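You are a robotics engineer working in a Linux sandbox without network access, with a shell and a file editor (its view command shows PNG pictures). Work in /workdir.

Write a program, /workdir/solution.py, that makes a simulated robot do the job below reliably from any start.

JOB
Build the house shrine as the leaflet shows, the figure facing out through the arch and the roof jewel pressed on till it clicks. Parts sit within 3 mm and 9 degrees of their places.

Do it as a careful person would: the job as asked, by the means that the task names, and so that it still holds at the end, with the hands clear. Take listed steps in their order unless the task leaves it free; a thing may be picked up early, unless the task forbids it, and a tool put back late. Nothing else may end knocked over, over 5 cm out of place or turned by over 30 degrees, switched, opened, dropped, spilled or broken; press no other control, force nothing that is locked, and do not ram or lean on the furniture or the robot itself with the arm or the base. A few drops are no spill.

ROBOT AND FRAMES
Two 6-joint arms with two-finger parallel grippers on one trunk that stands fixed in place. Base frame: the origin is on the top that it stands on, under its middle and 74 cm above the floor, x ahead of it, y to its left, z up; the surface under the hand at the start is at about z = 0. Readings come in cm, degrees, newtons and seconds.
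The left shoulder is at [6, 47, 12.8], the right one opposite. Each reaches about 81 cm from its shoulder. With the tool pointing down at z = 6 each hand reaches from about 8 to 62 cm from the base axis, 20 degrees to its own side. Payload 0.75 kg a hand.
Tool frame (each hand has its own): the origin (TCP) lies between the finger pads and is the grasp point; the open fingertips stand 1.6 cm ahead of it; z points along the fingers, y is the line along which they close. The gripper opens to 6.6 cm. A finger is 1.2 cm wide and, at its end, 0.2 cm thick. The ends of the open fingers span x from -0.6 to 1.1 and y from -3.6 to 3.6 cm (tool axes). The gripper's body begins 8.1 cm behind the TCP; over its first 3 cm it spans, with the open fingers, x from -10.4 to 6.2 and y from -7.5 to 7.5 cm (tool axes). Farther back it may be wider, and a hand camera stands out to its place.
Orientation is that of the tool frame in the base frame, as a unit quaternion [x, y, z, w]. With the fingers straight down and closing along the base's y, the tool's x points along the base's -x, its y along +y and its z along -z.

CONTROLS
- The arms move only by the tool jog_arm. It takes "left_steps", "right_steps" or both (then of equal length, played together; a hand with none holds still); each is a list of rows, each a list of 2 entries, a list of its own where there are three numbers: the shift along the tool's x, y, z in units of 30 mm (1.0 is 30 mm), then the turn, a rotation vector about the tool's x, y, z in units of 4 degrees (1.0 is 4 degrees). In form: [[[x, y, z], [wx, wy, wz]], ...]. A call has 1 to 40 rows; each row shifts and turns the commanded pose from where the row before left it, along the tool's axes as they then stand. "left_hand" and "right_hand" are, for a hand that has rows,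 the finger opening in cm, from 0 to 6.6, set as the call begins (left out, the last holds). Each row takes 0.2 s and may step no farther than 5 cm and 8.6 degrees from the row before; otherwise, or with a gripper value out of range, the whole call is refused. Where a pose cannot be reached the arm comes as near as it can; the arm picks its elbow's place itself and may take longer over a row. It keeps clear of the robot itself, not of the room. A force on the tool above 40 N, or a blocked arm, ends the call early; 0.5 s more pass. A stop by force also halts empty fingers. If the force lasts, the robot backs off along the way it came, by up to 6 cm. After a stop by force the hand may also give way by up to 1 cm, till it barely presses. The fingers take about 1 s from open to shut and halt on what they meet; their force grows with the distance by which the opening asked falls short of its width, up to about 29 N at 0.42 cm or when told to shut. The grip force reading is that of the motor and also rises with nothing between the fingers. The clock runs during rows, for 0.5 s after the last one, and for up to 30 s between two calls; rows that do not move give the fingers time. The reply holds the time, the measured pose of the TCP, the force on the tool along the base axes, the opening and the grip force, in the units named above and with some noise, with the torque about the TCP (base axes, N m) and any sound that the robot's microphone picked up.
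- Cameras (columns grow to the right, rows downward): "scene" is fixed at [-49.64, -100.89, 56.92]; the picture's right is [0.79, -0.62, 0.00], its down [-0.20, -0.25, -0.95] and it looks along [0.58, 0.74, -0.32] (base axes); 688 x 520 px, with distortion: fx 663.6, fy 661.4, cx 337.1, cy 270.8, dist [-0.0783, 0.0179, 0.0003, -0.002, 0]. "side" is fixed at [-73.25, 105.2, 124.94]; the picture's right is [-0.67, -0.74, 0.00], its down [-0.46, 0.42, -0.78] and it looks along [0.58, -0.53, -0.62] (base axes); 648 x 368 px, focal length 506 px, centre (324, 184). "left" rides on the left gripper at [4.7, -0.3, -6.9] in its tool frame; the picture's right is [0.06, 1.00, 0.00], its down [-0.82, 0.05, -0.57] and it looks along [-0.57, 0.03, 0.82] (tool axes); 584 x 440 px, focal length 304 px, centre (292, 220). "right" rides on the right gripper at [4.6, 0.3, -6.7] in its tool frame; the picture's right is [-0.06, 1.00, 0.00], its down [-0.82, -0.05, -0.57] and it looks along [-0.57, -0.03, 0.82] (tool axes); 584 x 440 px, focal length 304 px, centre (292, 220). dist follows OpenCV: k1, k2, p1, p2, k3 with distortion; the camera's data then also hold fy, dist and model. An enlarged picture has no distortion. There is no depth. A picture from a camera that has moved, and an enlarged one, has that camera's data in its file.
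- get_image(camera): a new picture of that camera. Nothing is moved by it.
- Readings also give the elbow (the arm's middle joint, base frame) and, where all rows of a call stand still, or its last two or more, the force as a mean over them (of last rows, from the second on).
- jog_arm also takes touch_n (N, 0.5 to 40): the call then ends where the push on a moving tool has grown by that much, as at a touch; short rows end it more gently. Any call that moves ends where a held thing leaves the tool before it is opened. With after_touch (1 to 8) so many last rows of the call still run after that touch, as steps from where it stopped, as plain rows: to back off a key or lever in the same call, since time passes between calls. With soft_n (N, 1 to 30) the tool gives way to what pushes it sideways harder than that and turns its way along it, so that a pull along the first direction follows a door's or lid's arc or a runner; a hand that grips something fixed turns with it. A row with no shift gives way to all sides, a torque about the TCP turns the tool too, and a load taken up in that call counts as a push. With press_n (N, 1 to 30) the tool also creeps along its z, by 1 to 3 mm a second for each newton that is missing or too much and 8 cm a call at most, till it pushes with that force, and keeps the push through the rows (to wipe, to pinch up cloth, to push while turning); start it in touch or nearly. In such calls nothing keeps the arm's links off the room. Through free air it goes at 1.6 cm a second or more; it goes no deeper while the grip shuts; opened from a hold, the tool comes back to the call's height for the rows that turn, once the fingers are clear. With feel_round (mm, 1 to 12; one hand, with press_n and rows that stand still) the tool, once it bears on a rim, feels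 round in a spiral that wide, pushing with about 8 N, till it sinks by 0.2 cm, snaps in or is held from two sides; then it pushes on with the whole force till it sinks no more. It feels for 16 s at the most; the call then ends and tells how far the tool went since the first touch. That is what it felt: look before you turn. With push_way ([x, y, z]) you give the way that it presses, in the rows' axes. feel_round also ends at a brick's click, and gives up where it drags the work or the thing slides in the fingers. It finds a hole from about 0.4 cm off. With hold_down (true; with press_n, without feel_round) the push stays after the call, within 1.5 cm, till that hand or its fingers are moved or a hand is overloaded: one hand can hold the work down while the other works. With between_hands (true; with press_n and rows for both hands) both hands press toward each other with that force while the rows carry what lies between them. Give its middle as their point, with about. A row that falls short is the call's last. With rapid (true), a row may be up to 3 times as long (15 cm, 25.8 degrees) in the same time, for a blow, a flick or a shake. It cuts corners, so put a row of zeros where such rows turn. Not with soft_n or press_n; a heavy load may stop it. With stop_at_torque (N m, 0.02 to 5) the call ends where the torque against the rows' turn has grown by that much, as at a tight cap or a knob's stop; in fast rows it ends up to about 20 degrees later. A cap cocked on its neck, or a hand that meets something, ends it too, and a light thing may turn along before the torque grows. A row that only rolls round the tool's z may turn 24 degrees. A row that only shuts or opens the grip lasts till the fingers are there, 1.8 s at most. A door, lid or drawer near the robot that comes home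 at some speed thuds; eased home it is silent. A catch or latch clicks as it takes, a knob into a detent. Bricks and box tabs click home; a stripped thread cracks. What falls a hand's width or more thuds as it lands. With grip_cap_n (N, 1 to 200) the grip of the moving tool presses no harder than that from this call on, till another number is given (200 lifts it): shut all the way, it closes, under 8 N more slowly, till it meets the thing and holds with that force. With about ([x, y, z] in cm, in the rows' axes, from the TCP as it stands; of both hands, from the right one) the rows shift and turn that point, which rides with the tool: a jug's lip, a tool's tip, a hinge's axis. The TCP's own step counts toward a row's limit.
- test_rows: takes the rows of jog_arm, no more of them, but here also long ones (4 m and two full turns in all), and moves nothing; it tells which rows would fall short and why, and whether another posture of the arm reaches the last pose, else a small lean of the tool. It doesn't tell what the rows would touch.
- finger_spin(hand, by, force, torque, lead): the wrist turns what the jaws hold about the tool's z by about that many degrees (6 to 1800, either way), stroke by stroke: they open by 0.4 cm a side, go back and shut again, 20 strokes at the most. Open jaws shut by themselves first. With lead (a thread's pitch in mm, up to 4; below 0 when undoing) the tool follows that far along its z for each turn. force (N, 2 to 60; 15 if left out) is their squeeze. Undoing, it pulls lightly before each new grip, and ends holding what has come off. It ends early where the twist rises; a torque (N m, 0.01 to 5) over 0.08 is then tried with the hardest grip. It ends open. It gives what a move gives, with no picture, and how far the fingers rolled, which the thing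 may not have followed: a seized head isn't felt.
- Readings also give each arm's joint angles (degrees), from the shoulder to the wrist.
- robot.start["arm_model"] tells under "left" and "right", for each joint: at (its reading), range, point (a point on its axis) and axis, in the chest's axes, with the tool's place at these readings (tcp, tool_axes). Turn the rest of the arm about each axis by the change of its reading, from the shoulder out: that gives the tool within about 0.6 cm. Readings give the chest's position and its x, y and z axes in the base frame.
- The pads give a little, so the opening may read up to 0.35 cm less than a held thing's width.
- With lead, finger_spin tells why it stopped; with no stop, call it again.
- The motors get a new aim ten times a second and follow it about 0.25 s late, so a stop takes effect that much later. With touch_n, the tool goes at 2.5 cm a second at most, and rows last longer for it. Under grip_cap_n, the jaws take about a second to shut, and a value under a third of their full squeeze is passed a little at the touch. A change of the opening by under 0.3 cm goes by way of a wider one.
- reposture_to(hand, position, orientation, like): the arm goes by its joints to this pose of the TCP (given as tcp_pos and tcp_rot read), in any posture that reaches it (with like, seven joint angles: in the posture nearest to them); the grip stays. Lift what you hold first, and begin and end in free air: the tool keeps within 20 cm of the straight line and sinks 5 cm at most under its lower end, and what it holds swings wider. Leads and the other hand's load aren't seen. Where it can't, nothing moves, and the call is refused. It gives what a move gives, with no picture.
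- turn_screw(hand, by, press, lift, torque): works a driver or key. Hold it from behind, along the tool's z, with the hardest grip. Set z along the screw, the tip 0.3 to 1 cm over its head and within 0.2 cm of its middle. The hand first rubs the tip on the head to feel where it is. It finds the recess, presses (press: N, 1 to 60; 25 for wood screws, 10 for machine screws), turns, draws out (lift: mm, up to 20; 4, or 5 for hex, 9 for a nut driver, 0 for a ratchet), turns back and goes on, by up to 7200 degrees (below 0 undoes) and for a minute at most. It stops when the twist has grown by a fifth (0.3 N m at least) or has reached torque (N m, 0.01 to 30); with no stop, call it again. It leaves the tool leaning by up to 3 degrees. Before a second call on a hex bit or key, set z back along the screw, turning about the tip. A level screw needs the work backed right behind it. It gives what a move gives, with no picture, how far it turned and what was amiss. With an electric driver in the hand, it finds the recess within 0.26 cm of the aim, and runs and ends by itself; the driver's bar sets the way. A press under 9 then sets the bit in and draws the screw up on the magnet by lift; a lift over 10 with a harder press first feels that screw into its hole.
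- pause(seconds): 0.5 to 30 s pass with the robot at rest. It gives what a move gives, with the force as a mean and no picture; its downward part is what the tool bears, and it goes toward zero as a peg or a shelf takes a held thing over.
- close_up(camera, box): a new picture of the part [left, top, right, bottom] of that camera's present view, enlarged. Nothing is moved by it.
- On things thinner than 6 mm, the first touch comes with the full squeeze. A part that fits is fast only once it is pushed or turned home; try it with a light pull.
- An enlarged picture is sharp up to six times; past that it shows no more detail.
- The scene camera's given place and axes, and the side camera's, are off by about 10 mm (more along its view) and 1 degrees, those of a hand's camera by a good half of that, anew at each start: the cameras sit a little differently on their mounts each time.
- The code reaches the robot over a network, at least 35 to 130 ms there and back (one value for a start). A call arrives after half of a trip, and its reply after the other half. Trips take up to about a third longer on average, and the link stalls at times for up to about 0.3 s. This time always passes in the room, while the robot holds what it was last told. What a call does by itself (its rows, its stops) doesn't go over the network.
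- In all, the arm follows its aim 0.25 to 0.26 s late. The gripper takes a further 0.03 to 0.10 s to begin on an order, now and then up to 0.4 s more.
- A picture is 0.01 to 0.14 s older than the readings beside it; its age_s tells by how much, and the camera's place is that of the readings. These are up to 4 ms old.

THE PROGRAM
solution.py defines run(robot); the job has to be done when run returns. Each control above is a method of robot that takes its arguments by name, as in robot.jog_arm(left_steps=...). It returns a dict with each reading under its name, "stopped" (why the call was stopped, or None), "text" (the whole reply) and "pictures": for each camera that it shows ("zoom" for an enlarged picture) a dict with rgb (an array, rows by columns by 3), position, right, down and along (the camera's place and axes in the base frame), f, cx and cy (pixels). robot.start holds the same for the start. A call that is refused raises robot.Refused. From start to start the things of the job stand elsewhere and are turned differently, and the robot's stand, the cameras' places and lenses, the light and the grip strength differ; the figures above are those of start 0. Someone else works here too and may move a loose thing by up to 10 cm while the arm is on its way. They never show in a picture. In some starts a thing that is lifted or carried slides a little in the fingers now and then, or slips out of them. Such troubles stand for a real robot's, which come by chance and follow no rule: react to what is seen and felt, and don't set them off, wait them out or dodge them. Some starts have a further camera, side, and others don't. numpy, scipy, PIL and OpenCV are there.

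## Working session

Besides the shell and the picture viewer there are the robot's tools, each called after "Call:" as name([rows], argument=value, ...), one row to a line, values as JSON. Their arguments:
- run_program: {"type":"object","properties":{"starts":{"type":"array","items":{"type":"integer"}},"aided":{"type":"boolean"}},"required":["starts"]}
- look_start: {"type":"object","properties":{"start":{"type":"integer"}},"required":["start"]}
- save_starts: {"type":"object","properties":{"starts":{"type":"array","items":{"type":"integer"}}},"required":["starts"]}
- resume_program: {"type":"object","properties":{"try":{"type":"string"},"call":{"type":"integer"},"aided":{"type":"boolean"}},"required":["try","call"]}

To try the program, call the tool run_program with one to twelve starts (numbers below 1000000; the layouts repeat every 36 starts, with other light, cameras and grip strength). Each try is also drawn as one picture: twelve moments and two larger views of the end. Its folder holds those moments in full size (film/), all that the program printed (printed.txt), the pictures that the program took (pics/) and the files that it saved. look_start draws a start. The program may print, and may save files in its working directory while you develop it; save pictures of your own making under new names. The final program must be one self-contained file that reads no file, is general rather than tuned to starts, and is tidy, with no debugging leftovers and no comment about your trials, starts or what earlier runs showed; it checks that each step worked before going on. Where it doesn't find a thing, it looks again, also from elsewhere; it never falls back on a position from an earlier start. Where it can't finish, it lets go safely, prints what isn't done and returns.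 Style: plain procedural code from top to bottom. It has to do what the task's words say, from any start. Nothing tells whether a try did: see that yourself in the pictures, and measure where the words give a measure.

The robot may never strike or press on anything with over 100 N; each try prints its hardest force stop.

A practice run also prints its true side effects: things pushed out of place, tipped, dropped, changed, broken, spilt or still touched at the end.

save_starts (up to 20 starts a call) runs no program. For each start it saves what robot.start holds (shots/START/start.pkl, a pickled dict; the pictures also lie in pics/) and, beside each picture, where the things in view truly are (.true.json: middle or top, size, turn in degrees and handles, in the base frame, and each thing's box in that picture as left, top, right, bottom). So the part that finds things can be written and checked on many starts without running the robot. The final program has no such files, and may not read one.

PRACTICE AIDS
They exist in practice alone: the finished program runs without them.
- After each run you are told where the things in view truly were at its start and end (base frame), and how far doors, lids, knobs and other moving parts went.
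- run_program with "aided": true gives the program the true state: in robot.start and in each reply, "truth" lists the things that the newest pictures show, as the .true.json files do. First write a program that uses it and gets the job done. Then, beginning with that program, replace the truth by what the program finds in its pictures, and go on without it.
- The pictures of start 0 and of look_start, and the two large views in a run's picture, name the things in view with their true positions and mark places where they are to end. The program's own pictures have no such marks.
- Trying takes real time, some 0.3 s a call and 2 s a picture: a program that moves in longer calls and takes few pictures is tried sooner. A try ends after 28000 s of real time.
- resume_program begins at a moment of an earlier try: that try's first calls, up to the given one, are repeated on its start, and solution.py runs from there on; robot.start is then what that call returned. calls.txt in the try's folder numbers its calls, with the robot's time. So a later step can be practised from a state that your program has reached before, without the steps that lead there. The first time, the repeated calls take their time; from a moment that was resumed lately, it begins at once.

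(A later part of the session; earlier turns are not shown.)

```bash
cd /workdir && cat src/j_handle.py
```

```text
# ---------------------------------------------------------------- fine moves, picking up and putting down

SWING = np.array([0.8, 0.0, 1.2, 0.8, 1.0, 0.8])  # degrees that take up each joint's slack
DRAG = np.array([0.18, 0.0, 0.4, 0.17, 0.25, 0.15])
STIFFNESS = np.radians([43, 265, 227, 10, 37, 10])  # N m to a degree
STROKE = 1.2
LOST = {}


def pinned(h, goal, point, shoulder):
    """Joint angles with the given shoulder angle that put a point of the tool where the goal pose has it."""
    q, weights = inverse(h, goal), np.array([50, 50, 50, 0.7, 0.7, 2.0])
    q[1] = shoulder
    for _ in range(4):
        tool, axes, points = chain(h, q)
        miss = np.r_[apply(goal, point) - apply(tool, point), np.degrees(between(tool, goal)[3:])]
        J = np.vstack([np.radians(np.cross(axes, apply(tool, point) - points).T), axes.T]) * (1, 0, 1, 1, 1, 1)
        q = q + np.linalg.lstsq(J * weights[:, None], miss * weights, rcond=None)[0]
    return q


def poise(h, goal, point, height):
    """Bring the shoulder, the joint with most friction, to its angle at the goal while the tool stays at a height over that.
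    It keeps still during the fine moves that follow, which steer the given point of the tool."""
    arm, wanted = ARM[h], inverse(h, goal)[1]
    for _ in range(5):
        off = wanted - arm['q'][1]
        if abs(off) < 0.4:
            break
        command = led(h, [pinned(h, raised(goal, height), point, wanted)])[0]
        command[1] = wanted + np.sign(off) * max(np.sign(off) * (arm['command'] - arm['q'])[1], 0.6)
        play(h, np.linspace(arm['command'], command, 3)[1:], 1)
    low, high = (pinned(h, raised(goal, z), point, arm['q'][1]) for z in (0, STROKE))
    back = np.where(high >= low, 1, -1)
    arm['stance'] = dict(point=point, shoulder=arm['q'][1], preload=back * np.maximum(SWING - np.abs(high - low), 0), bias=-back * DRAG, strokes=0)


def height_over(h, goal):
    point = ARM[h]['stance']['point']
    return apply(ARM[h]['tool'], point)[2] - apply(goal, point)[2]


def sink(h, goal, heights, gain=0.0, preloads=0.0, swing=0.0):
    """Move finely through heights over the goal, the shoulder turning by swing. With a gain, the move ends in free air and
    teaches the bias of the commands and of the force. Tells the height reached."""
    arm, stance, turns = ARM[h], ARM[h]['stance'], np.linspace(0, swing, len(heights) + 1)[1:]
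    rows = np.array([pinned(h, raised(goal, z), stance['point'], arm['q'][1] + turn) for z, turn in zip(heights, turns)])
    rows += stance['bias'] + np.outer(preloads, stance['preload'])
    rows[:, 1] = stance['shoulder'] + turns
    play(h, rows)
    stance['shoulder'] += swing
    stance['bias'] += gain * (arm['command'] - arm['q'] - stance['bias'])
    if gain and not swing:
        stance['idle'] = arm['borne']
    return height_over(h, goal)


def stroke(h, goal, height, further=()):
    """Come down to a height over the goal with each joint's slack taken up the same way; learn from it, or go on through further heights."""
    stance, heights = ARM[h]['stance'], np.r_[height + STROKE * np.array([1, 0.6, 0.24, 0]), further]
    stance['strokes'] += 1
    return sink(h, goal, heights, 0 if further else max(1 / stance['strokes'], 0.3), [1, 0.6] + [0] * (len(heights) - 2))


def bear_down(h, goal, end, step=0.4):
    """Lower the tool to a height over the goal, never aiming far below where it is, unless it stalls or bears on something.
    Tells the height at which it has stopped."""
    arm, height, stalls = ARM[h], height_over(h, goal), 0
    while height > end + 0.1 and 2 * stalls + max(arm['borne'] - arm['stance']['idle'], 0) < 10 and not LINK['clicked']:
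        before, height = height, sink(h, goal, np.linspace(height, max(height - step, end - 0.1) - 0.15 * stalls, 4)[1:])
        stalls = stalls + 1 if before - height < 0.1 else 0
    return height


def glide(h, goal, end):
    """Lower the tool a long way, with the shoulder too, to about a height over the goal. Tells the height at which it has stopped."""
    height, stalls = height_over(h, goal), 0
    while height > end + 0.4 and stalls < 2:
        heights = np.linspace(height, max(height - 1.3, end), 5)[1:]
        swing = inverse(h, raised(goal, heights[-1]))[1] - ARM[h]['q'][1]
        before, height = height, sink(h, goal, heights, 0.5 * (stalls == 0), swing=swing / (1 + stalls))
        stalls = stalls + 1 if before - height < 0.15 else 0
    return height


def press(h, force):
    """Push straight down with about so many newtons."""
    arm, stance = ARM[h], ARM[h]['stance']
    tool, axes, points = chain(h, arm['q'])
    torques = -force * np.cross(axes, apply(tool, stance['point']) - points)[:, 2] / 100
    lead = np.where(SWING > 0, stance['bias'], BAND)
    play(h, np.linspace(arm['command'], arm['q'] + lead + torques / STIFFNESS, 4)[1:])


def lift_hand(h, height, pace=0.4):
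    """Go straight up, as far as the arm reaches."""
    path = straight(h, ARM[h]['tool'], raised(ARM[h]['tool'], height))
    path = [q for q in path if q[2] > LOWEST[2] - 6]
    if path:
        follow(h, [path], 1, pace)


def owner_of(name):
    return next((owner for owner, parts in STORED.items() if name in parts), name)


def beside(T, but=()):
    """The models and poses of the known things round a place."""
    return known([name for name, P in THINGS.items() if name in but or norm(P[:2, 3] - T[:2, 3]) > 24])


def sight(h, name):
    """Look at a thing from the hand that hovers over it, and note its exact place. Tells whether it is there."""
    owner = owner_of(name)
    family, T = [owner] + list(STORED.get(owner, {})), THINGS[owner]
    view = look(h, bounds(owner, T, 1.5))
    found = locate([view], whole(owner), T, spread((0.4, 0.4, 0.08), (0.3, 0.3, 1.0 if owner in STORED else 2.5)), beside(T, family))
    there = found['share'] > 0.35 and found['share'] + found['suits'] > 0.8
    if there:
        put(owner, found['T'])
    return there


def find_again(name):
    """Search for a thing that is not where it was."""
    owner = owner_of(name)
    before = THINGS[owner]
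    forget(owner)
    try:
        find_near(owner, apply(before, middle_of(owner)) * (1, 1, 0), not standing(owner, before))
    finally:
        put(owner, THINGS.get(owner, before))


def hover(h, tool, opening):
    """Bring an open hand over a tool pose, the other arm making way. Tells whether it has got there and may come down."""
    park(other(h))
    set_gap(h, opening, 3)
    return go(h, inverse(h, raised(tool, LIFT)), 3) and permitted(h, [[inverse(h, tool)]])


def lower_hand(h, goal):
    """Come down on a tool pose from hovering. Tells the height over it at which the hand has stopped."""
    poise(h, goal, PINCH, 2.8)
    sink(h, goal, (2.6, 2.1, 1.7), 1.0)
    sink(h, goal, (1.3, 0.9, 0.6), 0.6)
    return bear_down(h, goal, 0.0, 0.6)


def ease(h):
    """Take the strain off what the hand bears on."""
    arm = ARM[h]
    play(h, [arm['q'] + np.clip(arm['command'] - arm['q'], -BAND, BAND)], 1)


def close_on(h, name, hold):
    """Lower the hand that hovers over a thing and shut it. Tells whether it holds the thing; if not, the hand is drawn up again."""
    arm, grip, goal = ARM[h], GRIPS[kind_of(name)], THINGS[name] @ hold
    toppled, tips = lean_of(THINGS[name]) > 45, apply(goal, list(product((-0.25, 0.8), (-grip.opening / 2, grip.opening / 2), [1.6])))
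    if lower_hand(h, raised(goal, toppled * max(0.4 - tips[:, 2].min(), 0))) < 0.35 + 0.5 * toppled:
        if toppled:
            ease(h)
        off = apply(inv(arm['tool']) @ goal, PINCH) - PINCH
        set_gap(h, 0, 5)
        if abs(arm['gap'] - grip.width + 0.1) < 0.25 + 0.08 * grip.width:
            STORED.get(owner_of(name), {}).pop(name, None)
            arm.update(held=(name, pose(off * (1, 0, 1)) @ inv(hold)), pinch=arm['gap'], skew=np.eye(4), origin=THINGS.pop(name))
            return True
        set_gap(h, grip.opening, 5)
    lift_hand(h, LIFT)
    return False


def grasp(name, target, rise):
    """Close a hand on a thing, with a grip that also suits its target. Gives the hand."""
    failed = []
    for attempt in range(5):
        _, h, hold = choose_grip(name, target, rise, THINGS, failed)
        if h is None:
            raise Trouble('no grip on the %s is within reach' % name)
        tool = THINGS[name] @ hold
        if not hover(h, tool, GRIPS[kind_of(name)].opening):
            failed.append(tool)
            continue
        if sight(h, name):
            if close_on(h, name, hold):
                return h
            failed.append(tool)
            if len(failed) > 1 and owner_of(name) in SLOTS:
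                del STORED[owner_of(name)][name]
        find_again(name)
    raise Trouble('the %s could not be grasped' % name)


def held_pose(h):
    return ARM[h]['skew'] @ ARM[h]['tool'] @ ARM[h]['held'][1]


def carry(h, target, rise, shift):
    """Take the held part to its target plus a shift, at the handiest of its equivalent turns. Gives the target at that turn."""
    name, inside = ARM[h]['held']
    grip, ARM[h]['skew'] = GRIPS[kind_of(name)], np.eye(4)
    park(other(h))
    targets = np.array([target @ flat(0, 0, 0, turn) for turn in grip.turns])
    tools = targets @ inv(inside)
    cost = strain(h, tools, rise) + crowding(tools, rise, grip.opening, obstacles(h, partner=False))
    for n in np.argsort(cost)[:np.isfinite(cost).sum()]:
        if fits_arm(h, name, tools[n], rise, THINGS) and go(h, inverse(h, moved(tools[n], shift))):
            return targets[n]
    raise Trouble('the place of the %s is out of reach' % name)


def release(h):
    """Let go of the held part gently, and draw the hand up."""
    arm = ARM[h]
    name, THINGS[arm['held'][0]] = arm['held'][0], held_pose(h)
    ease(h)
    arm['held'] = None
    set_gap(h, GRIPS[kind_of(name)].opening, 5)
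    lift_hand(h, LIFT)


def put_down(h, place):
    """Put the held part at a place on the table, or back where it came from."""
    name, inside = ARM[h]['held']
    place = carry(h, place, LIFT, (0, 0, 2.5))
    goal = place @ inv(inside)
    poise(h, goal, inside[:3, 3] if lean_of(place) < 45 else PINCH, 2.3)
    sink(h, goal, (2.0, 1.5, 1.0), 1.0)
    bear_down(h, goal, -0.3)
    release(h)
    settle(name, pose((*THINGS[name][:2, 3], place[2, 3]), place[:3, :3]))


def shift_aside(name, site):
    """Stand a small part at a handier place on the table; lay a toppled part that cannot be stood up in a handier way.
    Tells whether it has been moved."""
    place = resting_place(name, site, False) if name in SMALL else None
    if place is None and kind_of(name) in STATIONS and lean_of(THINGS[name]) > 45:
        place = resting_place(name, site, True)
    if place is None:
        return False
    h = grasp(name, place, LIFT)
    upright = standing(name, ARM[h]['origin'])
    lift_hand(h, LIFT)
    put_down(h, place)
    if not (upright and sight(h, name)):
        find_again(name)
    return True


def look_after_base():
    """Note where the base stands now, with all that is on it."""
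    found = examine('base', THINGS['base'])[1]
    if found is None:
        find_again('base')
    put('base', level(THINGS['base'] if found is None else found))


def slide_base(site):
    """Draw the base over the table by its peg."""
    h = grasp('base', site, LIFT)
    inside = ARM[h]['held'][1]
    start = held_pose(h)
    follow(h, [inverse(h, way(start, flat(*site[:2, 3], start[2, 3], yaw_of(site)))[1:] @ inv(inside))], 2, 0.25)
    release(h)
    put('base', flat(*THINGS['base'][:2, 3], 0, yaw_of(site)))
    look_after_base()


def holder():
    return next((h for h in SIDE if ARM[h]['held']), None)


def draw_up(h):
    """Lift the held part clear of what it may stand in; note it as lost if it has left the fingers."""
    arm, name = ARM[h], ARM[h]['held'][0]
    over = between(THINGS['base'] @ SEATS[name], held_pose(h))
    if arm['gap'] < 0.9 * arm['pinch'] - 0.15:
        LOST[name], arm['held'] = arm['tool'][:3, 3] * (1, 1, 0), None
        set_gap(h, GRIPS[kind_of(name)].opening)
    lift_hand(h, max(seat_rise(name) - over[2], 1.0) if norm(over[:2]) < 3 else LIFT)


def put_back(h):
    """Return what a hand still holds to where it was taken from."""
    if ARM[h]['held'] and ARM[h]['held'][0] == 'base':
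        release(h)
    if ARM[h]['held']:
        draw_up(h)
    if ARM[h]['held']:
        put_down(h, ARM[h]['origin'])


def find_lost():
    for name in list(LOST):
        find_near(name, LOST[name], name not in LARGE)
        del LOST[name]


def prepare_site():
    """Bring the base to where both arms can build on it."""
    for attempt in range(5):
        try:
            if attempt:
                for h in SIDE:
                    put_back(h)
                find_lost()
                look_after_base()
            site, blockers = building_site()
            if all(shift_aside(name, site) for name in blockers) and norm(between(THINGS['base'], site)) > 0.01:
                slide_base(site)
            base = THINGS['base']
            if norm(between(base, site) * (1, 1, 1, 0, 0, 12)) < 1.5 and all(
                    choose_grip(name, base @ SEATS[name], seat_rise(name) + 0.5, foreseen(base, name))[1] for name in SEATS if name not in SMALL):
                return
        except Trouble as trouble:
            print(trouble)
```

```bash
cd /workdir && cat src/k_build.py src/l_main.py
```

```text
# ---------------------------------------------------------------- seating the parts

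POSTS = ['post 1', 'post 2', 'post 3', 'post 4']
STORED_FLAT = list(STORED['rack'])
PANELS = {'plain': POSTS[:2], 'lattice 1': POSTS[::2], 'lattice 2': POSTS[1::2], 'arch': POSTS[2:]}
# The parts that each part stands on or in; the others stand on the base itself.
SUPPORTS = dict(PANELS, figure=['lotus'], lid=['bowl'], ceiling=POSTS, roof=['ceiling'], jewel=['roof'])
# How far a part may lie off its known place in the hand, in cm along and degrees about the tool's axes.
CARRIED, MEASURED, PUSHED = ((0.2, 0.1, 0.2), (0.7, 2.0, 0.7)), ((0.1, 0.04, 0.1), (0.4, 0.8, 0.4)), ((0.06, 0.03, 0.08), (0.3, 2.0, 0.3))


def nearest_turn(name, T, like):
    """The equivalent of a part's pose that is turned most like another."""
    turns = GRIPS[kind_of(name)].turns
    off = yaw_of(like) - yaw_of(T)
    return T @ flat(0, 0, 0, off if turns == ROUND else off - wrap(off, 360 / len(turns)))


def seat_of(name):
    """Where a part has to go, given how its supports stand."""
    seat, supports = SEATS[name], SUPPORTS.get(name, [])
    if not supports:
        return THINGS['base'] @ seat
    meant, found = [], []
    for support in supports:
        point = seat[:3, 3] + (0, 0, GRIPS[kind_of(name)].depth)
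        if len(supports) > 1:
            point[:2] = SEATS[support][:2, 3] + 0.16 * (name in PANELS) * (seat - SEATS[support])[:2, 3]
        meant.append(point)
        found.append(apply(STORED['base'][support] @ inv(SEATS[support]), point))
    meant, found = np.array(meant), np.array(found)
    a, b = ((p - p.mean(0)) @ (1, 1j, 0) for p in (meant, found))
    turn = np.degrees(np.angle(np.vdot(a, b))) if len(supports) > 1 else yaw_of(STORED['base'][supports[0]]) * (0.5 if name == 'figure' else 1)
    return THINGS['base'] @ moved(seat, np.mean(found - meant, axis=0)) @ flat(0, 0, 0, turn)


def key_points(name, T):
    """The points of a part at a pose, and of its seat, that a camera should see."""
    kind = kind_of(name)
    a, b, _, _, _ = BLOCKS[kind][0]
    ring = np.array([(i * a, j * b, 0) for i, j in CORNERS]) * (0.7 if BLOCKS[kind][0][4] else 1.05)
    top = min(BLOCKS[kind][-1][3], GRIPS[kind].tip)
    mouth = raised(THINGS['base'] @ SEATS[name], GRIPS[kind].depth + 0.1)
    return np.r_[apply(T, ring + (0, 0, 0.5)), apply(T, ring + (0, 0, top)), apply(mouth, ring)]


def skewed_look(h, points, give):
    """A picture, placed by what is known of the arm's error at the shrine; give is the share of that error that may be left."""
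    view = dict(look(h, points), skew=ARM[h]['skew'], give=give)
    move_view(view, view['skew'])
    return view


def observe(h, name, T, stay, move, give=1.0):
    """Pictures of a part at the shrine: by the other hand from where it is and from a new place, and last by the hand at the part."""
    arm, g, points = ARM[h], other(h), key_points(name, T)
    centre, size = points.mean(0), norm(np.ptp(points, axis=0))
    frame = np.r_[points + (2.5, 2.5, 1.5), points - (2.5, 2.5, 2.5), points + (2.5, -2.5, 0), points - (2.5, -2.5, 0)]
    views = [skewed_look(g, frame, give)] if stay else []
    if move:
        if ARM[g]['gap'] < WIDE - 0.5:
            set_gap(g, WIDE, 2)
        hand, depth = hand_balls(GRIPS[kind_of(name)].opening, arm['held']), T[2, 3] - (THINGS['base'] @ SEATS[name])[2, 3]
        spare = np.concatenate([np.concatenate(arm_balls(h, inverse(h, raised(arm['tool'], z)), hand)) for z in (-depth, -depth / 2, 3)])
        ways = [camera(g)['T'][:3, 3] - centre] + [arm['tool'][:3, 0]] * (name in STORED_FLAT) if stay else [arm['tool'][:3, 1]]
        face(g, points, far=(14 + 0.5 * size, 22 + 0.7 * size), rise=(10, 35) if name in ('ceiling', 'roof') else (22, 48), skip=[name],
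             unlike=[centre + direction * (1, 1, 0) for direction in ways], spare=spare)
        ARM[g]['skew'] = np.eye(4)
        views.append(skewed_look(g, frame, max(give, 1.0)))
    for view in views:
        then = forward(h, view['partner'])
        view.update(drift=then @ inv(arm['tool']), hand=view['hand'] + [(fingers(arm['gap']), arm['skew'] @ then)])
    return views + [dict(skewed_look(h, frame, give), drift=np.eye(4))]


def anchor(view, name, guess, pivot, others):
    """Move a view so that it shows the shrine where that is noted. Gives the camera as a body that may give about the pivot."""
    base, shift, turn = THINGS['base'], 0.3 * view['give'], 0.5 * view['give']
    found = locate([view], whole('base', [name]), base, spread(shift, turn, lever=pivot - base[:3, 3]), others + [(SHAPES[kind_of(name)], guess)])
    view['anchored'] = found['share'] > 0.5
    M = base @ inv(found['T']) if view['anchored'] else np.eye(4)
    move_view(view, M)
    return dict(body(None, pose(pivot), spread(shift, turn)), T=M @ pose(pivot))


def support_body(views, name, scene):
    """A support as a body to be fitted. A post stands upright in its hole, or leans outward where the views clearly show that."""
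    doubt, found = spread(0.05, (0.8, 0.8, 2.0)), []
    if name not in POSTS:
        return body(SHAPES[kind_of(name)], flat(*THINGS[name][:3, 3], yaw_of(THINGS[name])), doubt)
    i, j = CORNERS[POSTS.index(name)]
    foot = THINGS['base'] @ raised(SEATS[name], 1)
    for axis, degrees in [('x', 0)] + [(axis, sign * lean) for axis, sign in (('x', -j), ('y', i)) for lean in (3.5, 5.5, 7.5)]:
        found.append(body(SHAPES['post'], foot @ pose(R=rot(axis, degrees)) @ flat(0, 0, -1, yaw_of(STORED['base'][name])), doubt))
        fit([view for view in views if view['anchored']], found[-1:], scene)
        if found[0]['share'] > 0.7 or found[0]['counts'][:, 1].sum() < 40:
            break
    best = max(found, key=lambda b: b['share'])
    return best if best['share'] > max(0.7, found[0]['share'] + 0.15) else found[0]


def leaning():
    return [post for post in POSTS if post in STORED['base'] and lean_of(STORED['base'][post]) > 2.8]


def gauge(name, views, guess, doubt, held, least, yaws=(0,)):
    """Measure a part at the shrine together with its supports and the errors of the arms. Gives its pose, or None where less than
    the least share of its edges is found."""
    base, model, supports = THINGS['base'], SHAPES[kind_of(name)], SUPPORTS.get(name, [])
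    others, pivot = beside(base, ['base', name] + list(STORED['base'])), key_points(name, guess)[-4:].mean(0)
    cameras = [anchor(view, name, guess, pivot, others) for view in views]
    keep = [n for n, view in enumerate(views) if view['anchored'] or held and view is views[-1]]
    if len(keep) < 1 + held:
        return None
    views, cameras = [views[n] for n in keep], [cameras[n] for n in keep]
    ride = cameras[-1]['T'] @ pose(-pivot) if held else np.eye(4)
    wider = doubt + spread(0.12 * views[-1]['give'], 0.2)
    part = recognise(views, model, ride @ guess, wider, yaws, others + [(whole('base', [name]), base)])
    part.update(guess=guess if len(yaws) == 1 else inv(ride) @ part['T'], doubt=doubt, held=held)
    bodies = [part, body(whole('base', [name] + supports), base, spread(0.005, 0.02))]
    bodies += [support_body(views, s, others + [(model, part['T']), (whole('base', [name, s]), base)]) for s in supports]
    fit(views, bodies, others, cameras, (9, 6, 4, 3, 2.5) if name in PANELS else (6, 4, 3, 2.5))
    if part['share'] < least:
        return None
    for support, b in zip(supports, bodies[2:]):
        STORED['base'][support] = nearest_turn(support, inv(base) @ b['T'], SEATS[support])
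    for view, b in zip(views, cameras):
        ARM[view['arm']]['skew'] = b['T'] @ pose(-pivot) @ view['skew']
    put('base', base)
    return part['T']


def measure_held(h, stay, move, doubt, give, least=0.45, yaws=(0,)):
    """Find how the held part lies in the hand, and how the hand stands to the shrine. Tells whether the part was seen."""
    arm, name = ARM[h], ARM[h]['held'][0]
    views = observe(h, name, held_pose(h), stay, move, give)
    tool, T = arm['skew'] @ arm['tool'], held_pose(h)
    T = gauge(name, views, T, spread(*doubt, tool[:3, :3], apply(tool, PINCH) - T[:3, 3]), True, least, yaws)
    if T is not None:
        arm['held'] = (name, inv(arm['skew'] @ arm['tool']) @ T)
    return T is not None


def goal_of(h, seat):
    """The tool's pose, as it is read, when the held part sits in the seat; the way up from it is truest at the part's present height."""
    name, inside = ARM[h]['held']
    up = np.clip((held_pose(h) - seat)[2, 3], 0, GRIPS[kind_of(name)].depth)
    return raised(inv(ARM[h]['skew']) @ raised(nearest_turn(name, seat, held_pose(h)), up) @ inv(inside), -up)


def misfit(name, T):
    """How far a part's pose is off its seat: sideways, upward (cm) and turned (degrees)."""
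    seat = seat_of(name)
    off = between(seat, nearest_turn(name, T, seat))
    return norm(off[:2]), off[2], np.degrees(norm(off[3:]))


def line_up(h, roving):
    """Measure the held part over its seat and learn the stroke that will take it in; a roving partner looks from two new places.
    Gives the seat."""
    name = ARM[h]['held'][0]
    depth, yaws = GRIPS[kind_of(name)].depth, dict(lotus=(-30, -15, 0, 15, 30), figure=(-20, 0, 20)).get(name, [0])
    if not any(measure_held(h, n > 0 or not roving, n > 0 or roving, [np.multiply(d, 1 + n) for d in CARRIED], 1 + n / 2, yaws=yaws) for n in range(3)):
        raise Trouble('the %s is not seen at the shrine' % name)
    if leaning():
        raise Trouble('the %s leans' % leaning()[0])
    goal = goal_of(h, seat_of(name))
    poise(h, raised(goal, depth - 0.3), ARM[h]['held'][1][:3, 3], 2.4)
    for _ in range(3):
        stroke(h, goal, depth + 1.0)
    if not (measure_held(h, True, roving, MEASURED, 0.4, yaws=[yaw / 2 for yaw in yaws]) or measure_held(h, True, True, CARRIED, 1.0, 0.35, yaws)):
        raise Trouble('the %s is not seen over its seat' % name)
    stroke(h, goal_of(h, seat_of(name)), depth + 0.7)
    return seat_of(name)


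def feed_panel(h, seat):
    """Feed a panel down its grooves. Tells whether both have taken it: one that has missed turns in the fingers or pushes a post aside."""
    name, inside = ARM[h]['held']
    for _ in range(10):
        if not (measure_held(h, True, False, PUSHED, 0.3, 0.35) or measure_held(h, True, True, PUSHED, 1.0, 0.3)):
            return False
        goal, tops = goal_of(h, seat), [apply(THINGS[post], (0, 0, 13)) for post in PANELS[name]]
        height, twist = height_over(h, goal), np.degrees(between(inside, ARM[h]['held'][1])[4])
        if abs(twist) > 1.6 or (norm(tops[0] - tops[1]) - 9) * height / 12 > 0.22:
            return False
        if height < 9.6:
            glide(h, goal, 0.7)
            return True
        if height > 11.72:
            moves = bear_down(h, goal, height - 0.2, 0.22) < height - 0.08
        elif height > 11.2:
            moves = bear_down(h, goal, height - 0.7, 0.35) < height - 0.48
        else:
            moves = glide(h, goal, 8.7) < 9.5
        if not moves:
            return False
    return False


def click_home(h):
    """Press the held jewel on, a little harder each time, till it clicks."""
    for force in (6, 9, 12):
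        if not LINK['clicked']:
            press(h, force)


def insert(h, seat, fall):
    """Lower the lined-up part into its seat. Tells whether it can be let go there, to sink by no more than the given fall."""
    name = ARM[h]['held'][0]
    depth = GRIPS[kind_of(name)].depth
    start = depth + (0.6 if name in PANELS else 0.35)
    stroke(h, goal_of(h, seat), start, [start - z for z in (0.0, 0.2, 0.35, 0.5, 0.7)])
    if name in PANELS and not feed_panel(h, seat):
        return False
    bear_down(h, goal_of(h, seat), -0.2)
    if LINK['clicked']:
        return True
    measure_held(h, True, False, PUSHED, 0.4, 0.35)
    side, up, _ = misfit(name, held_pose(h))
    if name in PANELS:
        return True
    if side > 0.35 or up > depth - 0.27:
        return False
    if name == 'jewel':
        click_home(h)
        return LINK['clicked'] or up < 0.25
    if up > 0.2:
        press(h, 6)
    return misfit(name, held_pose(h))[1] < fall


def right_post(post):
    """Push a leaning post back with the shut fingers of a free hand, till it stands up."""
    outward = unit(THINGS[post][:3, 2] * (1, 1, 0))
    start = moved(THINGS['base'] @ SEATS[post], 4.4 * outward)
    _, h, hold = choose_grip('prod', start, LIFT, {**THINGS, 'prod': start})
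    if h and hover(h, start @ hold, GRIPS['prod'].opening) and sight(h, post):
        upright = THINGS['base'] @ SEATS[post]
        goal, space = moved(upright, 4.4 * outward) @ hold, obstacles(h, things={post: upright}, partner=False)
        if lower_hand(h, goal) < 0.35:
            for push in np.arange(0.4, 4.5, 0.4):
                if clearance(h, ARM[h]['q'], hand_balls(ARM[h]['gap']), space)[0] > 0.45:
                    sink(h, moved(goal, -push * outward), [0.0])
        lift_hand(h, LIFT)
    STORED['base'][post] = SEATS[post]
    put('base', level(THINGS['base']))


def set_in(h):
    """Take the held part to the shrine, and try till it is in its seat."""
    name = ARM[h]['held'][0]
    for post in leaning():
        right_post(post)
    kind, seat = kind_of(name), seat_of(name)
    away = unit((seat - THINGS['base'] @ SEATS['halo'])[:3, 3] * (1, 1, 0)) * (kind in ('lotus', 'figure', 'post'))
    carry(h, seat, seat_rise(name), away + (0, 0, GRIPS[kind].depth + 2.8))
    for attempt in range(10):
        seat = line_up(h, attempt % 2 == 0)
        if insert(h, seat, 0.35 + 0.1 * attempt):
            return
        lift_hand(h, GRIPS[kind].depth + 2.0 - height_over(h, goal_of(h, seat)))
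    raise Trouble('the %s does not go into its seat' % name)


def confirm(h, name):
    """Look at a part that has been let go, and note how it stands on the shrine. Tells whether it is in its seat."""
    guess = nearest_turn(name, seat_of(name), THINGS[name])
    for n in range(3):
        T = gauge(name, observe(h, name, guess, True, n > 0), guess, spread(0.12 * (1 + n), 1.5 * (1 + n)), False, 0.5 - 0.1 * n)
        if T is not None and (n == 2 or np.all(np.less(misfit(name, T), (0.3, 0.3, 8)))):
            base = THINGS['base']
            STORED['base'][name] = nearest_turn(name, inv(base) @ T, SEATS[name])
            put('base', level(nudge(base, sum(between(base, inv(ARM[g]['skew']) @ base) for g in SIDE) / 4)))
            return np.all(np.less(misfit(name, THINGS[name]), (0.35, 0.35, 9))) and not leaning()
    LOST[name] = THINGS.pop(name)[:3, 3]
    return False


def fetch(name):
    """Take a part up from wherever it is. Gives the hand."""
    find_lost()
    seat, rise = seat_of(name), seat_rise(name)
    for first in (True, False, False):
        movable = first and name in SMALL and name not in STORED['base'] or lean_of(THINGS[name]) > 45
        if movable and choose_grip(name, seat, rise, THINGS)[0] > (7 if name in SMALL else 40):
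            shift_aside(name, THINGS['base'])
    h = grasp(name, seat, rise)
    draw_up(h)
    return h


def seat_part(name):
    """Put a part in its place on the shrine."""
    for attempt in range(4):
        try:
            if attempt:
                if holder():
                    draw_up(holder())
                find_lost()
                look_after_base()
            h = holder() or fetch(name)
            set_in(h)
            release(h)
            seated = confirm(h, name)
            if LINK['clicked'] if name == 'jewel' else seated:
                return
        except Trouble as trouble:
            print(trouble)
    raise Trouble('the %s is not in its seat' % name)


# ---------------------------------------------------------------- the job

FAILURES = (Trouble, ArithmeticError, LookupError, ValueError, cv2.error)


def let_go(h):
    """Lower what a hand still holds onto whatever is under it, and open the fingers."""
    if ARM[h]['held']:
        name, inside = ARM[h]['held']
        goal = raised(ARM[h]['tool'], -held_pose(h)[2, 3])
        poise(h, ARM[h]['tool'], inside[:3, 3], 0.0)
        glide(h, goal, 0.0)
        release(h)


def run(robot):
    connect(robot)
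    done = []
    try:
        views = learn_arms()
        for names in (LARGE, SMALL):
            seek(names, views)
            require(names)
        prepare_site()
        for name in SEATS:
            seat_part(name)
            done.append(name)
    except FAILURES + (robot.Refused,) as failure:
        print('Stopped:', failure)
    for step, h in product((put_back, let_go, park), SIDE):
        try:
            step(h)
        except FAILURES + (robot.Refused,) as failure:
            print('While clearing the hands:', failure)
    left = [name for name in SEATS if name not in done]
    print('Not done: ' + ', '.join(left) if left else 'The shrine is built, and the jewel has clicked.')
```

```bash
cd /workdir && sed -n '/===== post 3/,/===== post 4/p' runs/040_start6047/trace.txt | cut -c1-200 | head -120
```

```text
 700.9 #440 ===== post 3
 713.0 #447   sight 48 post 3 left True share 0.82 suits 0.62 [-0.01 -0.    0.   -0.04  0.08 -0.03]
 715.6 #449   poise 2 [ 0.02 -0.04  2.69 -1.04  1.88  0.12] q [ 43. -10. 115.  -8.  86. 134.]
 717.2 #450     sink 1.70: 1.52 [-0.04 -0.01 -0.86  1.07  0.22] fz 0.9
 718.8 #451     sink 0.60: 0.70 [-0.    0.1  -0.06  0.52 -0.02] fz 0.7
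 720.4 #452     sink 0.10: 0.21 [0.02 0.07 0.14 0.07 0.39] fz 1.7
 722.0 #453     sink -0.10: 0.01 [-0.05  0.06  0.13  0.06  0.38] fz 0.9
 724.0 #454   grasped post 3 left gap 1.73 33.1 tilt 12
 737.5 #461   gauge 49 post 3 ++ OK 0.92 [0.96 0.87] moved [ 0.07  0.02  0.11  0.11  0.08 -0.03] off [-0.59 -0.53  4.03  0.47  0.11  0.11] sd [0.2  0.27 0.33]
 739.7 #462   poise 1 [0.   0.18 2.39 0.53 0.46 0.1 ] q [73. 23. 70. -2. 76.  7.]
 741.5 #463     sink 2.00: 2.24 [0.13 0.19 0.4  0.24 0.03] fz 2.0
 743.3 #464     sink 2.00: 1.90 [0.07 0.18 0.22 0.27 0.24] fz 0.9
 745.0 #465     sink 2.00: 2.16 [ 0.26  0.04  0.18 -0.04 -0.01] fz 10.5
 749.9 #470   gauge 50 post 3 +++ OK 0.74 [0.78 0.85 0.54] moved [-0.27 -0.05 -0.07 -0.23  0.46 -0.06] off [ 0.01 -0.02  2.08 -0.08  0.26 -0.08] sd [0.14 0.23 0.41]
 752.7 #471     sink 1.70: 2.08 [ 0.23 -0.05  0.06 -0.2   0.02] fz 12.0
 755.5 #472     sink 0.65: 2.10 [ 0.48 -0.07 -0.26 -1.79 -0.2 ] fz 18.0
 757.1 #473     sink 1.70: 2.07 [ 0.49 -0.02 -0.29 -2.21 -0.03] fz 17.8
 758.7 #474     sink 1.52: 2.08 [ 0.63 -0.06 -0.31 -2.62  0.12] fz 23.7
 758.7 #476   gauge 51 post 3 ++ OK 0.71 [0.84 0.55] moved [-0.56  0.02 -0.02  0.16  2.9  -0.04] off [ 0.08 -0.04  2.05 -0.15  0.28  0.08] sd [0.18 0.3  0.53]
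 758.7 #476   >> insert False
 761.3 #479   gauge 52 post 3 ++ OK 0.75 [0.9  0.59] moved [ 0.05 -0.11 -0.15 -0.32 -0.24  0.3 ] off [ 0.07  0.03  2.62 -0.08  0.29  0.4 ] sd [0.2  0.31 0.59]
 761.3 #479   poise 0 [ 0.07  0.03  1.92 -0.07  0.29  0.4 ] q [73. 21. 75. -2. 70.  7.]
 764.0 #480     sink 2.00: 2.01 [0.02 0.1  0.22 0.31 0.08] fz 1.8
 765.8 #481     sink 2.00: 2.23 [ 0.18  0.    0.14  0.1  -0.34] fz 1.1
 767.6 #482     sink 2.00: 1.96 [0.11 0.03 0.16 0.16 0.22] fz 5.9
 767.6 #484   gauge 53 post 3 ++ OK 0.73 [0.85 0.58] moved [-0.08 -0.01 -0.01  0.09  0.37  0.07] off [0.03 0.01 1.95 0.25 0.53 0.29] sd [0.18 0.3  0.52]
 770.4 #485     sink 1.70: 1.94 [0.17 0.   0.05 0.25 0.09] fz 7.3
 773.2 #486     sink 0.65: 1.93 [ 0.57 -0.12 -0.22 -1.45 -0.03] fz 14.9
 774.8 #487     sink 1.53: 1.94 [ 0.48 -0.1  -0.24 -1.45  0.12] fz 16.3
 774.8 #489   gauge 54 post 3 ++ OK 0.74 [0.86 0.58] moved [-0.42  0.06  0.01  0.19  2.02 -0.03] off [ 0.06 -0.04  1.94 -0.04  0.57  0.09] sd [0.18 0.29 0.51]
 774.8 #489   >> insert False
 780.5 #494   gauge 55 post 3 ++ OK 0.70 [0.77 0.61] moved [ 0.07 -0.01  0.03 -0.43  0.02 -0.68] off [ 0.2   0.03  2.92 -0.27  0.71 -0.5 ] sd [0.27 0.71 0.51]
 785.1 #497   poise 3 [0.03 0.05 2.46 0.12 0.58 0.09] q [73. 19. 76. -3. 68.  8.]
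 786.9 #498     sink 2.00: 2.98 [ 0.59 -0.21  0.13 -1.1  -0.17] fz 11.1
 788.6 #499     sink 2.00: 2.96 [ 0.39  0.   -0.4  -1.24  0.31] fz 17.9
 790.4 #500     sink 2.00: 2.95 [ 0.31  0.   -0.48 -1.87 -0.06] fz 21.8
 794.6 #505   gauge 56 post 3 +++ OK 0.73 [0.79 0.78 0.59] moved [-0.19 -0.3  -0.04 -1.42  0.43 -0.29] off [ 0.15 -0.24  2.91 -1.85 -1.54 -0.22] sd [0.16 0.25 0.37]
 797.7 #506     sink 1.70: 2.92 [ 0.86 -0.05 -0.39 -3.75  0.24] fz 30.1
 797.7 #507    !! stopped in row 8 (left hand): the force on the tool passed its limit at 40 N (the readings []
 799.8 #507 the left arm was stopped: stopped in row 8 (left hand): the force on the tool passed its limit at 40 N (the readings are from after the stop); the commanded pose is now the measured one
 831.7 #524   examined post 3 [19.6  -0.34  0.9 ] -155.1 2 share 0.47 suits 0.24
 840.3 #530   examined post 3 [21.27  0.18  1.6 ] -68.8 2 share 0.39 suits 0.21
 851.6 #536   examined post 3 [26.03  3.18  4.08] -78.3 2 share 0.17 suits 0.04
 882.9 #551   examined post 3 [14.14 -3.49  0.42] 131.7 2 share 0.27 suits 0.07
 895.3 #557   examined post 3 [14.29 -5.01  2.5 ] 45.6 2 share 0.34 suits 0.19
 906.4 #563   examined post 3 [14.14 -4.97  2.5 ] 95.0 2 share 0.22 suits 0.03
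 942.0 #578   examined post 3 [18.82 -2.86  4.57] 24.2 2 share 0.98 suits 0.42
 953.2 #584   examined base [24.95 -4.87 -0.05] -66.5 2 share 0.94 suits 0.53
 964.1 #591   sight 63 post 3 left True share 0.97 suits 0.75 [ 0.45  0.01  0.07 -0.01  0.05 -0.95]
 965.6 #592   poise 1 [ 0.09  0.06  2.85  0.55  1.26 -0.07] q [ 85.  42.  56. -17.  88. 109.]
 967.2 #593     sink 1.70: 1.59 [0.04 0.23 0.81 0.93 0.02] fz 0.4
 968.8 #594     sink 0.60: 1.00 [0.14 0.11 0.35 0.44 0.01] fz 1.2
 970.3 #595     sink 0.40: 0.25 [-0.06  0.   -0.01  0.46  0.31] fz 0.4
 971.9 #596     sink -0.10: -0.21 [-0.09 -0.01 -0.18  0.26  0.24] fz 1.3
 974.9 #598   grasped post 3 left gap 1.67 33.2 tilt 18
 989.7 #604   poise 2 [0.02 0.   2.21 1.23 4.47 0.12] q [ 81.  11. 113.  -0.  60. -99.]
 991.2 #605     sink 1.00: 1.19 [0.06 0.03 0.81 2.52 0.02] fz -0.5
 992.8 #606     sink 0.79: 0.68 [-0.09  0.14  0.35  2.11 -0.13] fz 0.2
 994.4 #607     sink 0.28: 0.21 [-0.06  0.15  0.17  0.92  0.28] fz 0.2
 996.0 #608     sink -0.19: -0.22 [-0.09  0.16 -0.07 -0.11  0.23] fz 5.0
1027.9 #626   examined post 3 [ 8.24 13.13  0.72] -89.5 2 share 0.91 suits 0.43
1036.7 #631   sight 65 post 3 left True share 0.93 suits 0.26 [-0.02  0.09  0.11  0.01 -0.22 -0.09]
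1038.1 #632   poise 1 [-0.07 -0.1   2.69 -2.69  3.85 -0.26] q [  51.   29.   95.   31.   89. -139.]
1039.7 #633     sink 1.70: 1.61 [-0.16 -0.08 -1.88  2.68  0.05] fz -0.4
1041.3 #634     sink 0.60: 0.74 [ 0.18  0.06 -0.41  0.57 -0.27] fz 1.0
1042.9 #635     sink 0.14: 0.15 [ 0.03  0.01 -0.03  0.19 -0.12] fz 0.3
1044.5 #636     sink -0.10: -0.05 [-0.02  0.02  0.17  0.03  0.01] fz 1.6
1047.4 #638   grasped post 3 left gap 1.68 32.6 tilt 40
1063.6 #646   gauge 66 post 3 ++ OK 0.93 [0.97 0.88] moved [-0.04  0.23  0.04  0.04  0.07 -0.16] off [-0.54 -0.54  3.78  0.1   0.05 -0.22] sd [0.37 0.32 0.56]
1065.8 #647   poise 1 [-0.04  0.03  2.48 -0.15  0.85 -0.01] q [54. 36. 61. 49. 95. 77.]
1067.6 #648     sink 2.00: 1.85 [-0.11  0.05  0.01  0.44 -0.06] fz 0.3
1069.4 #649     sink 2.00: 2.29 [ 0.14 -0.06 -0.31  0.14 -0.  ] fz 1.4
1071.2 #650     sink 2.00: 2.12 [-0.05 -0.04 -0.23  0.5  -0.05] fz 1.1
1075.9 #655   gauge 67 post 3 +++ OK 0.92 [0.91 0.97 0.9 ] moved [0.02 0.02 0.05 0.03 0.01 0.07] off [-0.08 -0.08  2.05 -0.17  0.65  0.08] sd [0.17 0.19 0.28]
1079.2 #656     sink 1.70: 1.77 [-0.12  0.01 -0.11  0.49  0.01] fz 0.3
1082.0 #657     sink 0.65: 0.77 [ 0.08 -0.03  0.03 -0.29 -0.  ] fz 1.8
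1083.6 #658     sink 0.37: 0.32 [-0.   -0.04  0.13 -0.31 -0.02] fz 0.7
1085.2 #659     sink -0.08: -0.01 [ 0.03 -0.06  0.19 -0.48 -0.09] fz 4.2
1086.7 #660     sink -0.30: -0.03 [ 0.07 -0.18 -0.08 -0.54  0.2 ] fz 7.7
1088.3 #661     sink -0.45: -0.03 [ 0.11 -0.27 -0.27 -0.71  0.3 ] fz 9.3
1088.3 #663   gauge 68 post 3 ++ OK 0.93 [0.96 0.91] moved [-0.09  0.25 -0.    1.36  0.43  0.08] off [ 0.02 -0.02 -0.03  1.08 -0.29  0.37] sd [0.2  0.24 0.3 ]
1088.3 #663   >> insert True
1095.1 #668   gauge 69 post 3 ++ OK 0.93 [0.98 0.87] moved [-0.01 -0.03 -0.03  0.04 -0.08  0.35] off [-0.01 -0.03 -0.03  0.04 -0.08  0.35] sd [0.2  0.28 0.38]
1095.1 #668   >> confirm True
1095.1 #668 CHECKPOINT post 3 cpu 150
1095.1 #668 ===== post 4
```

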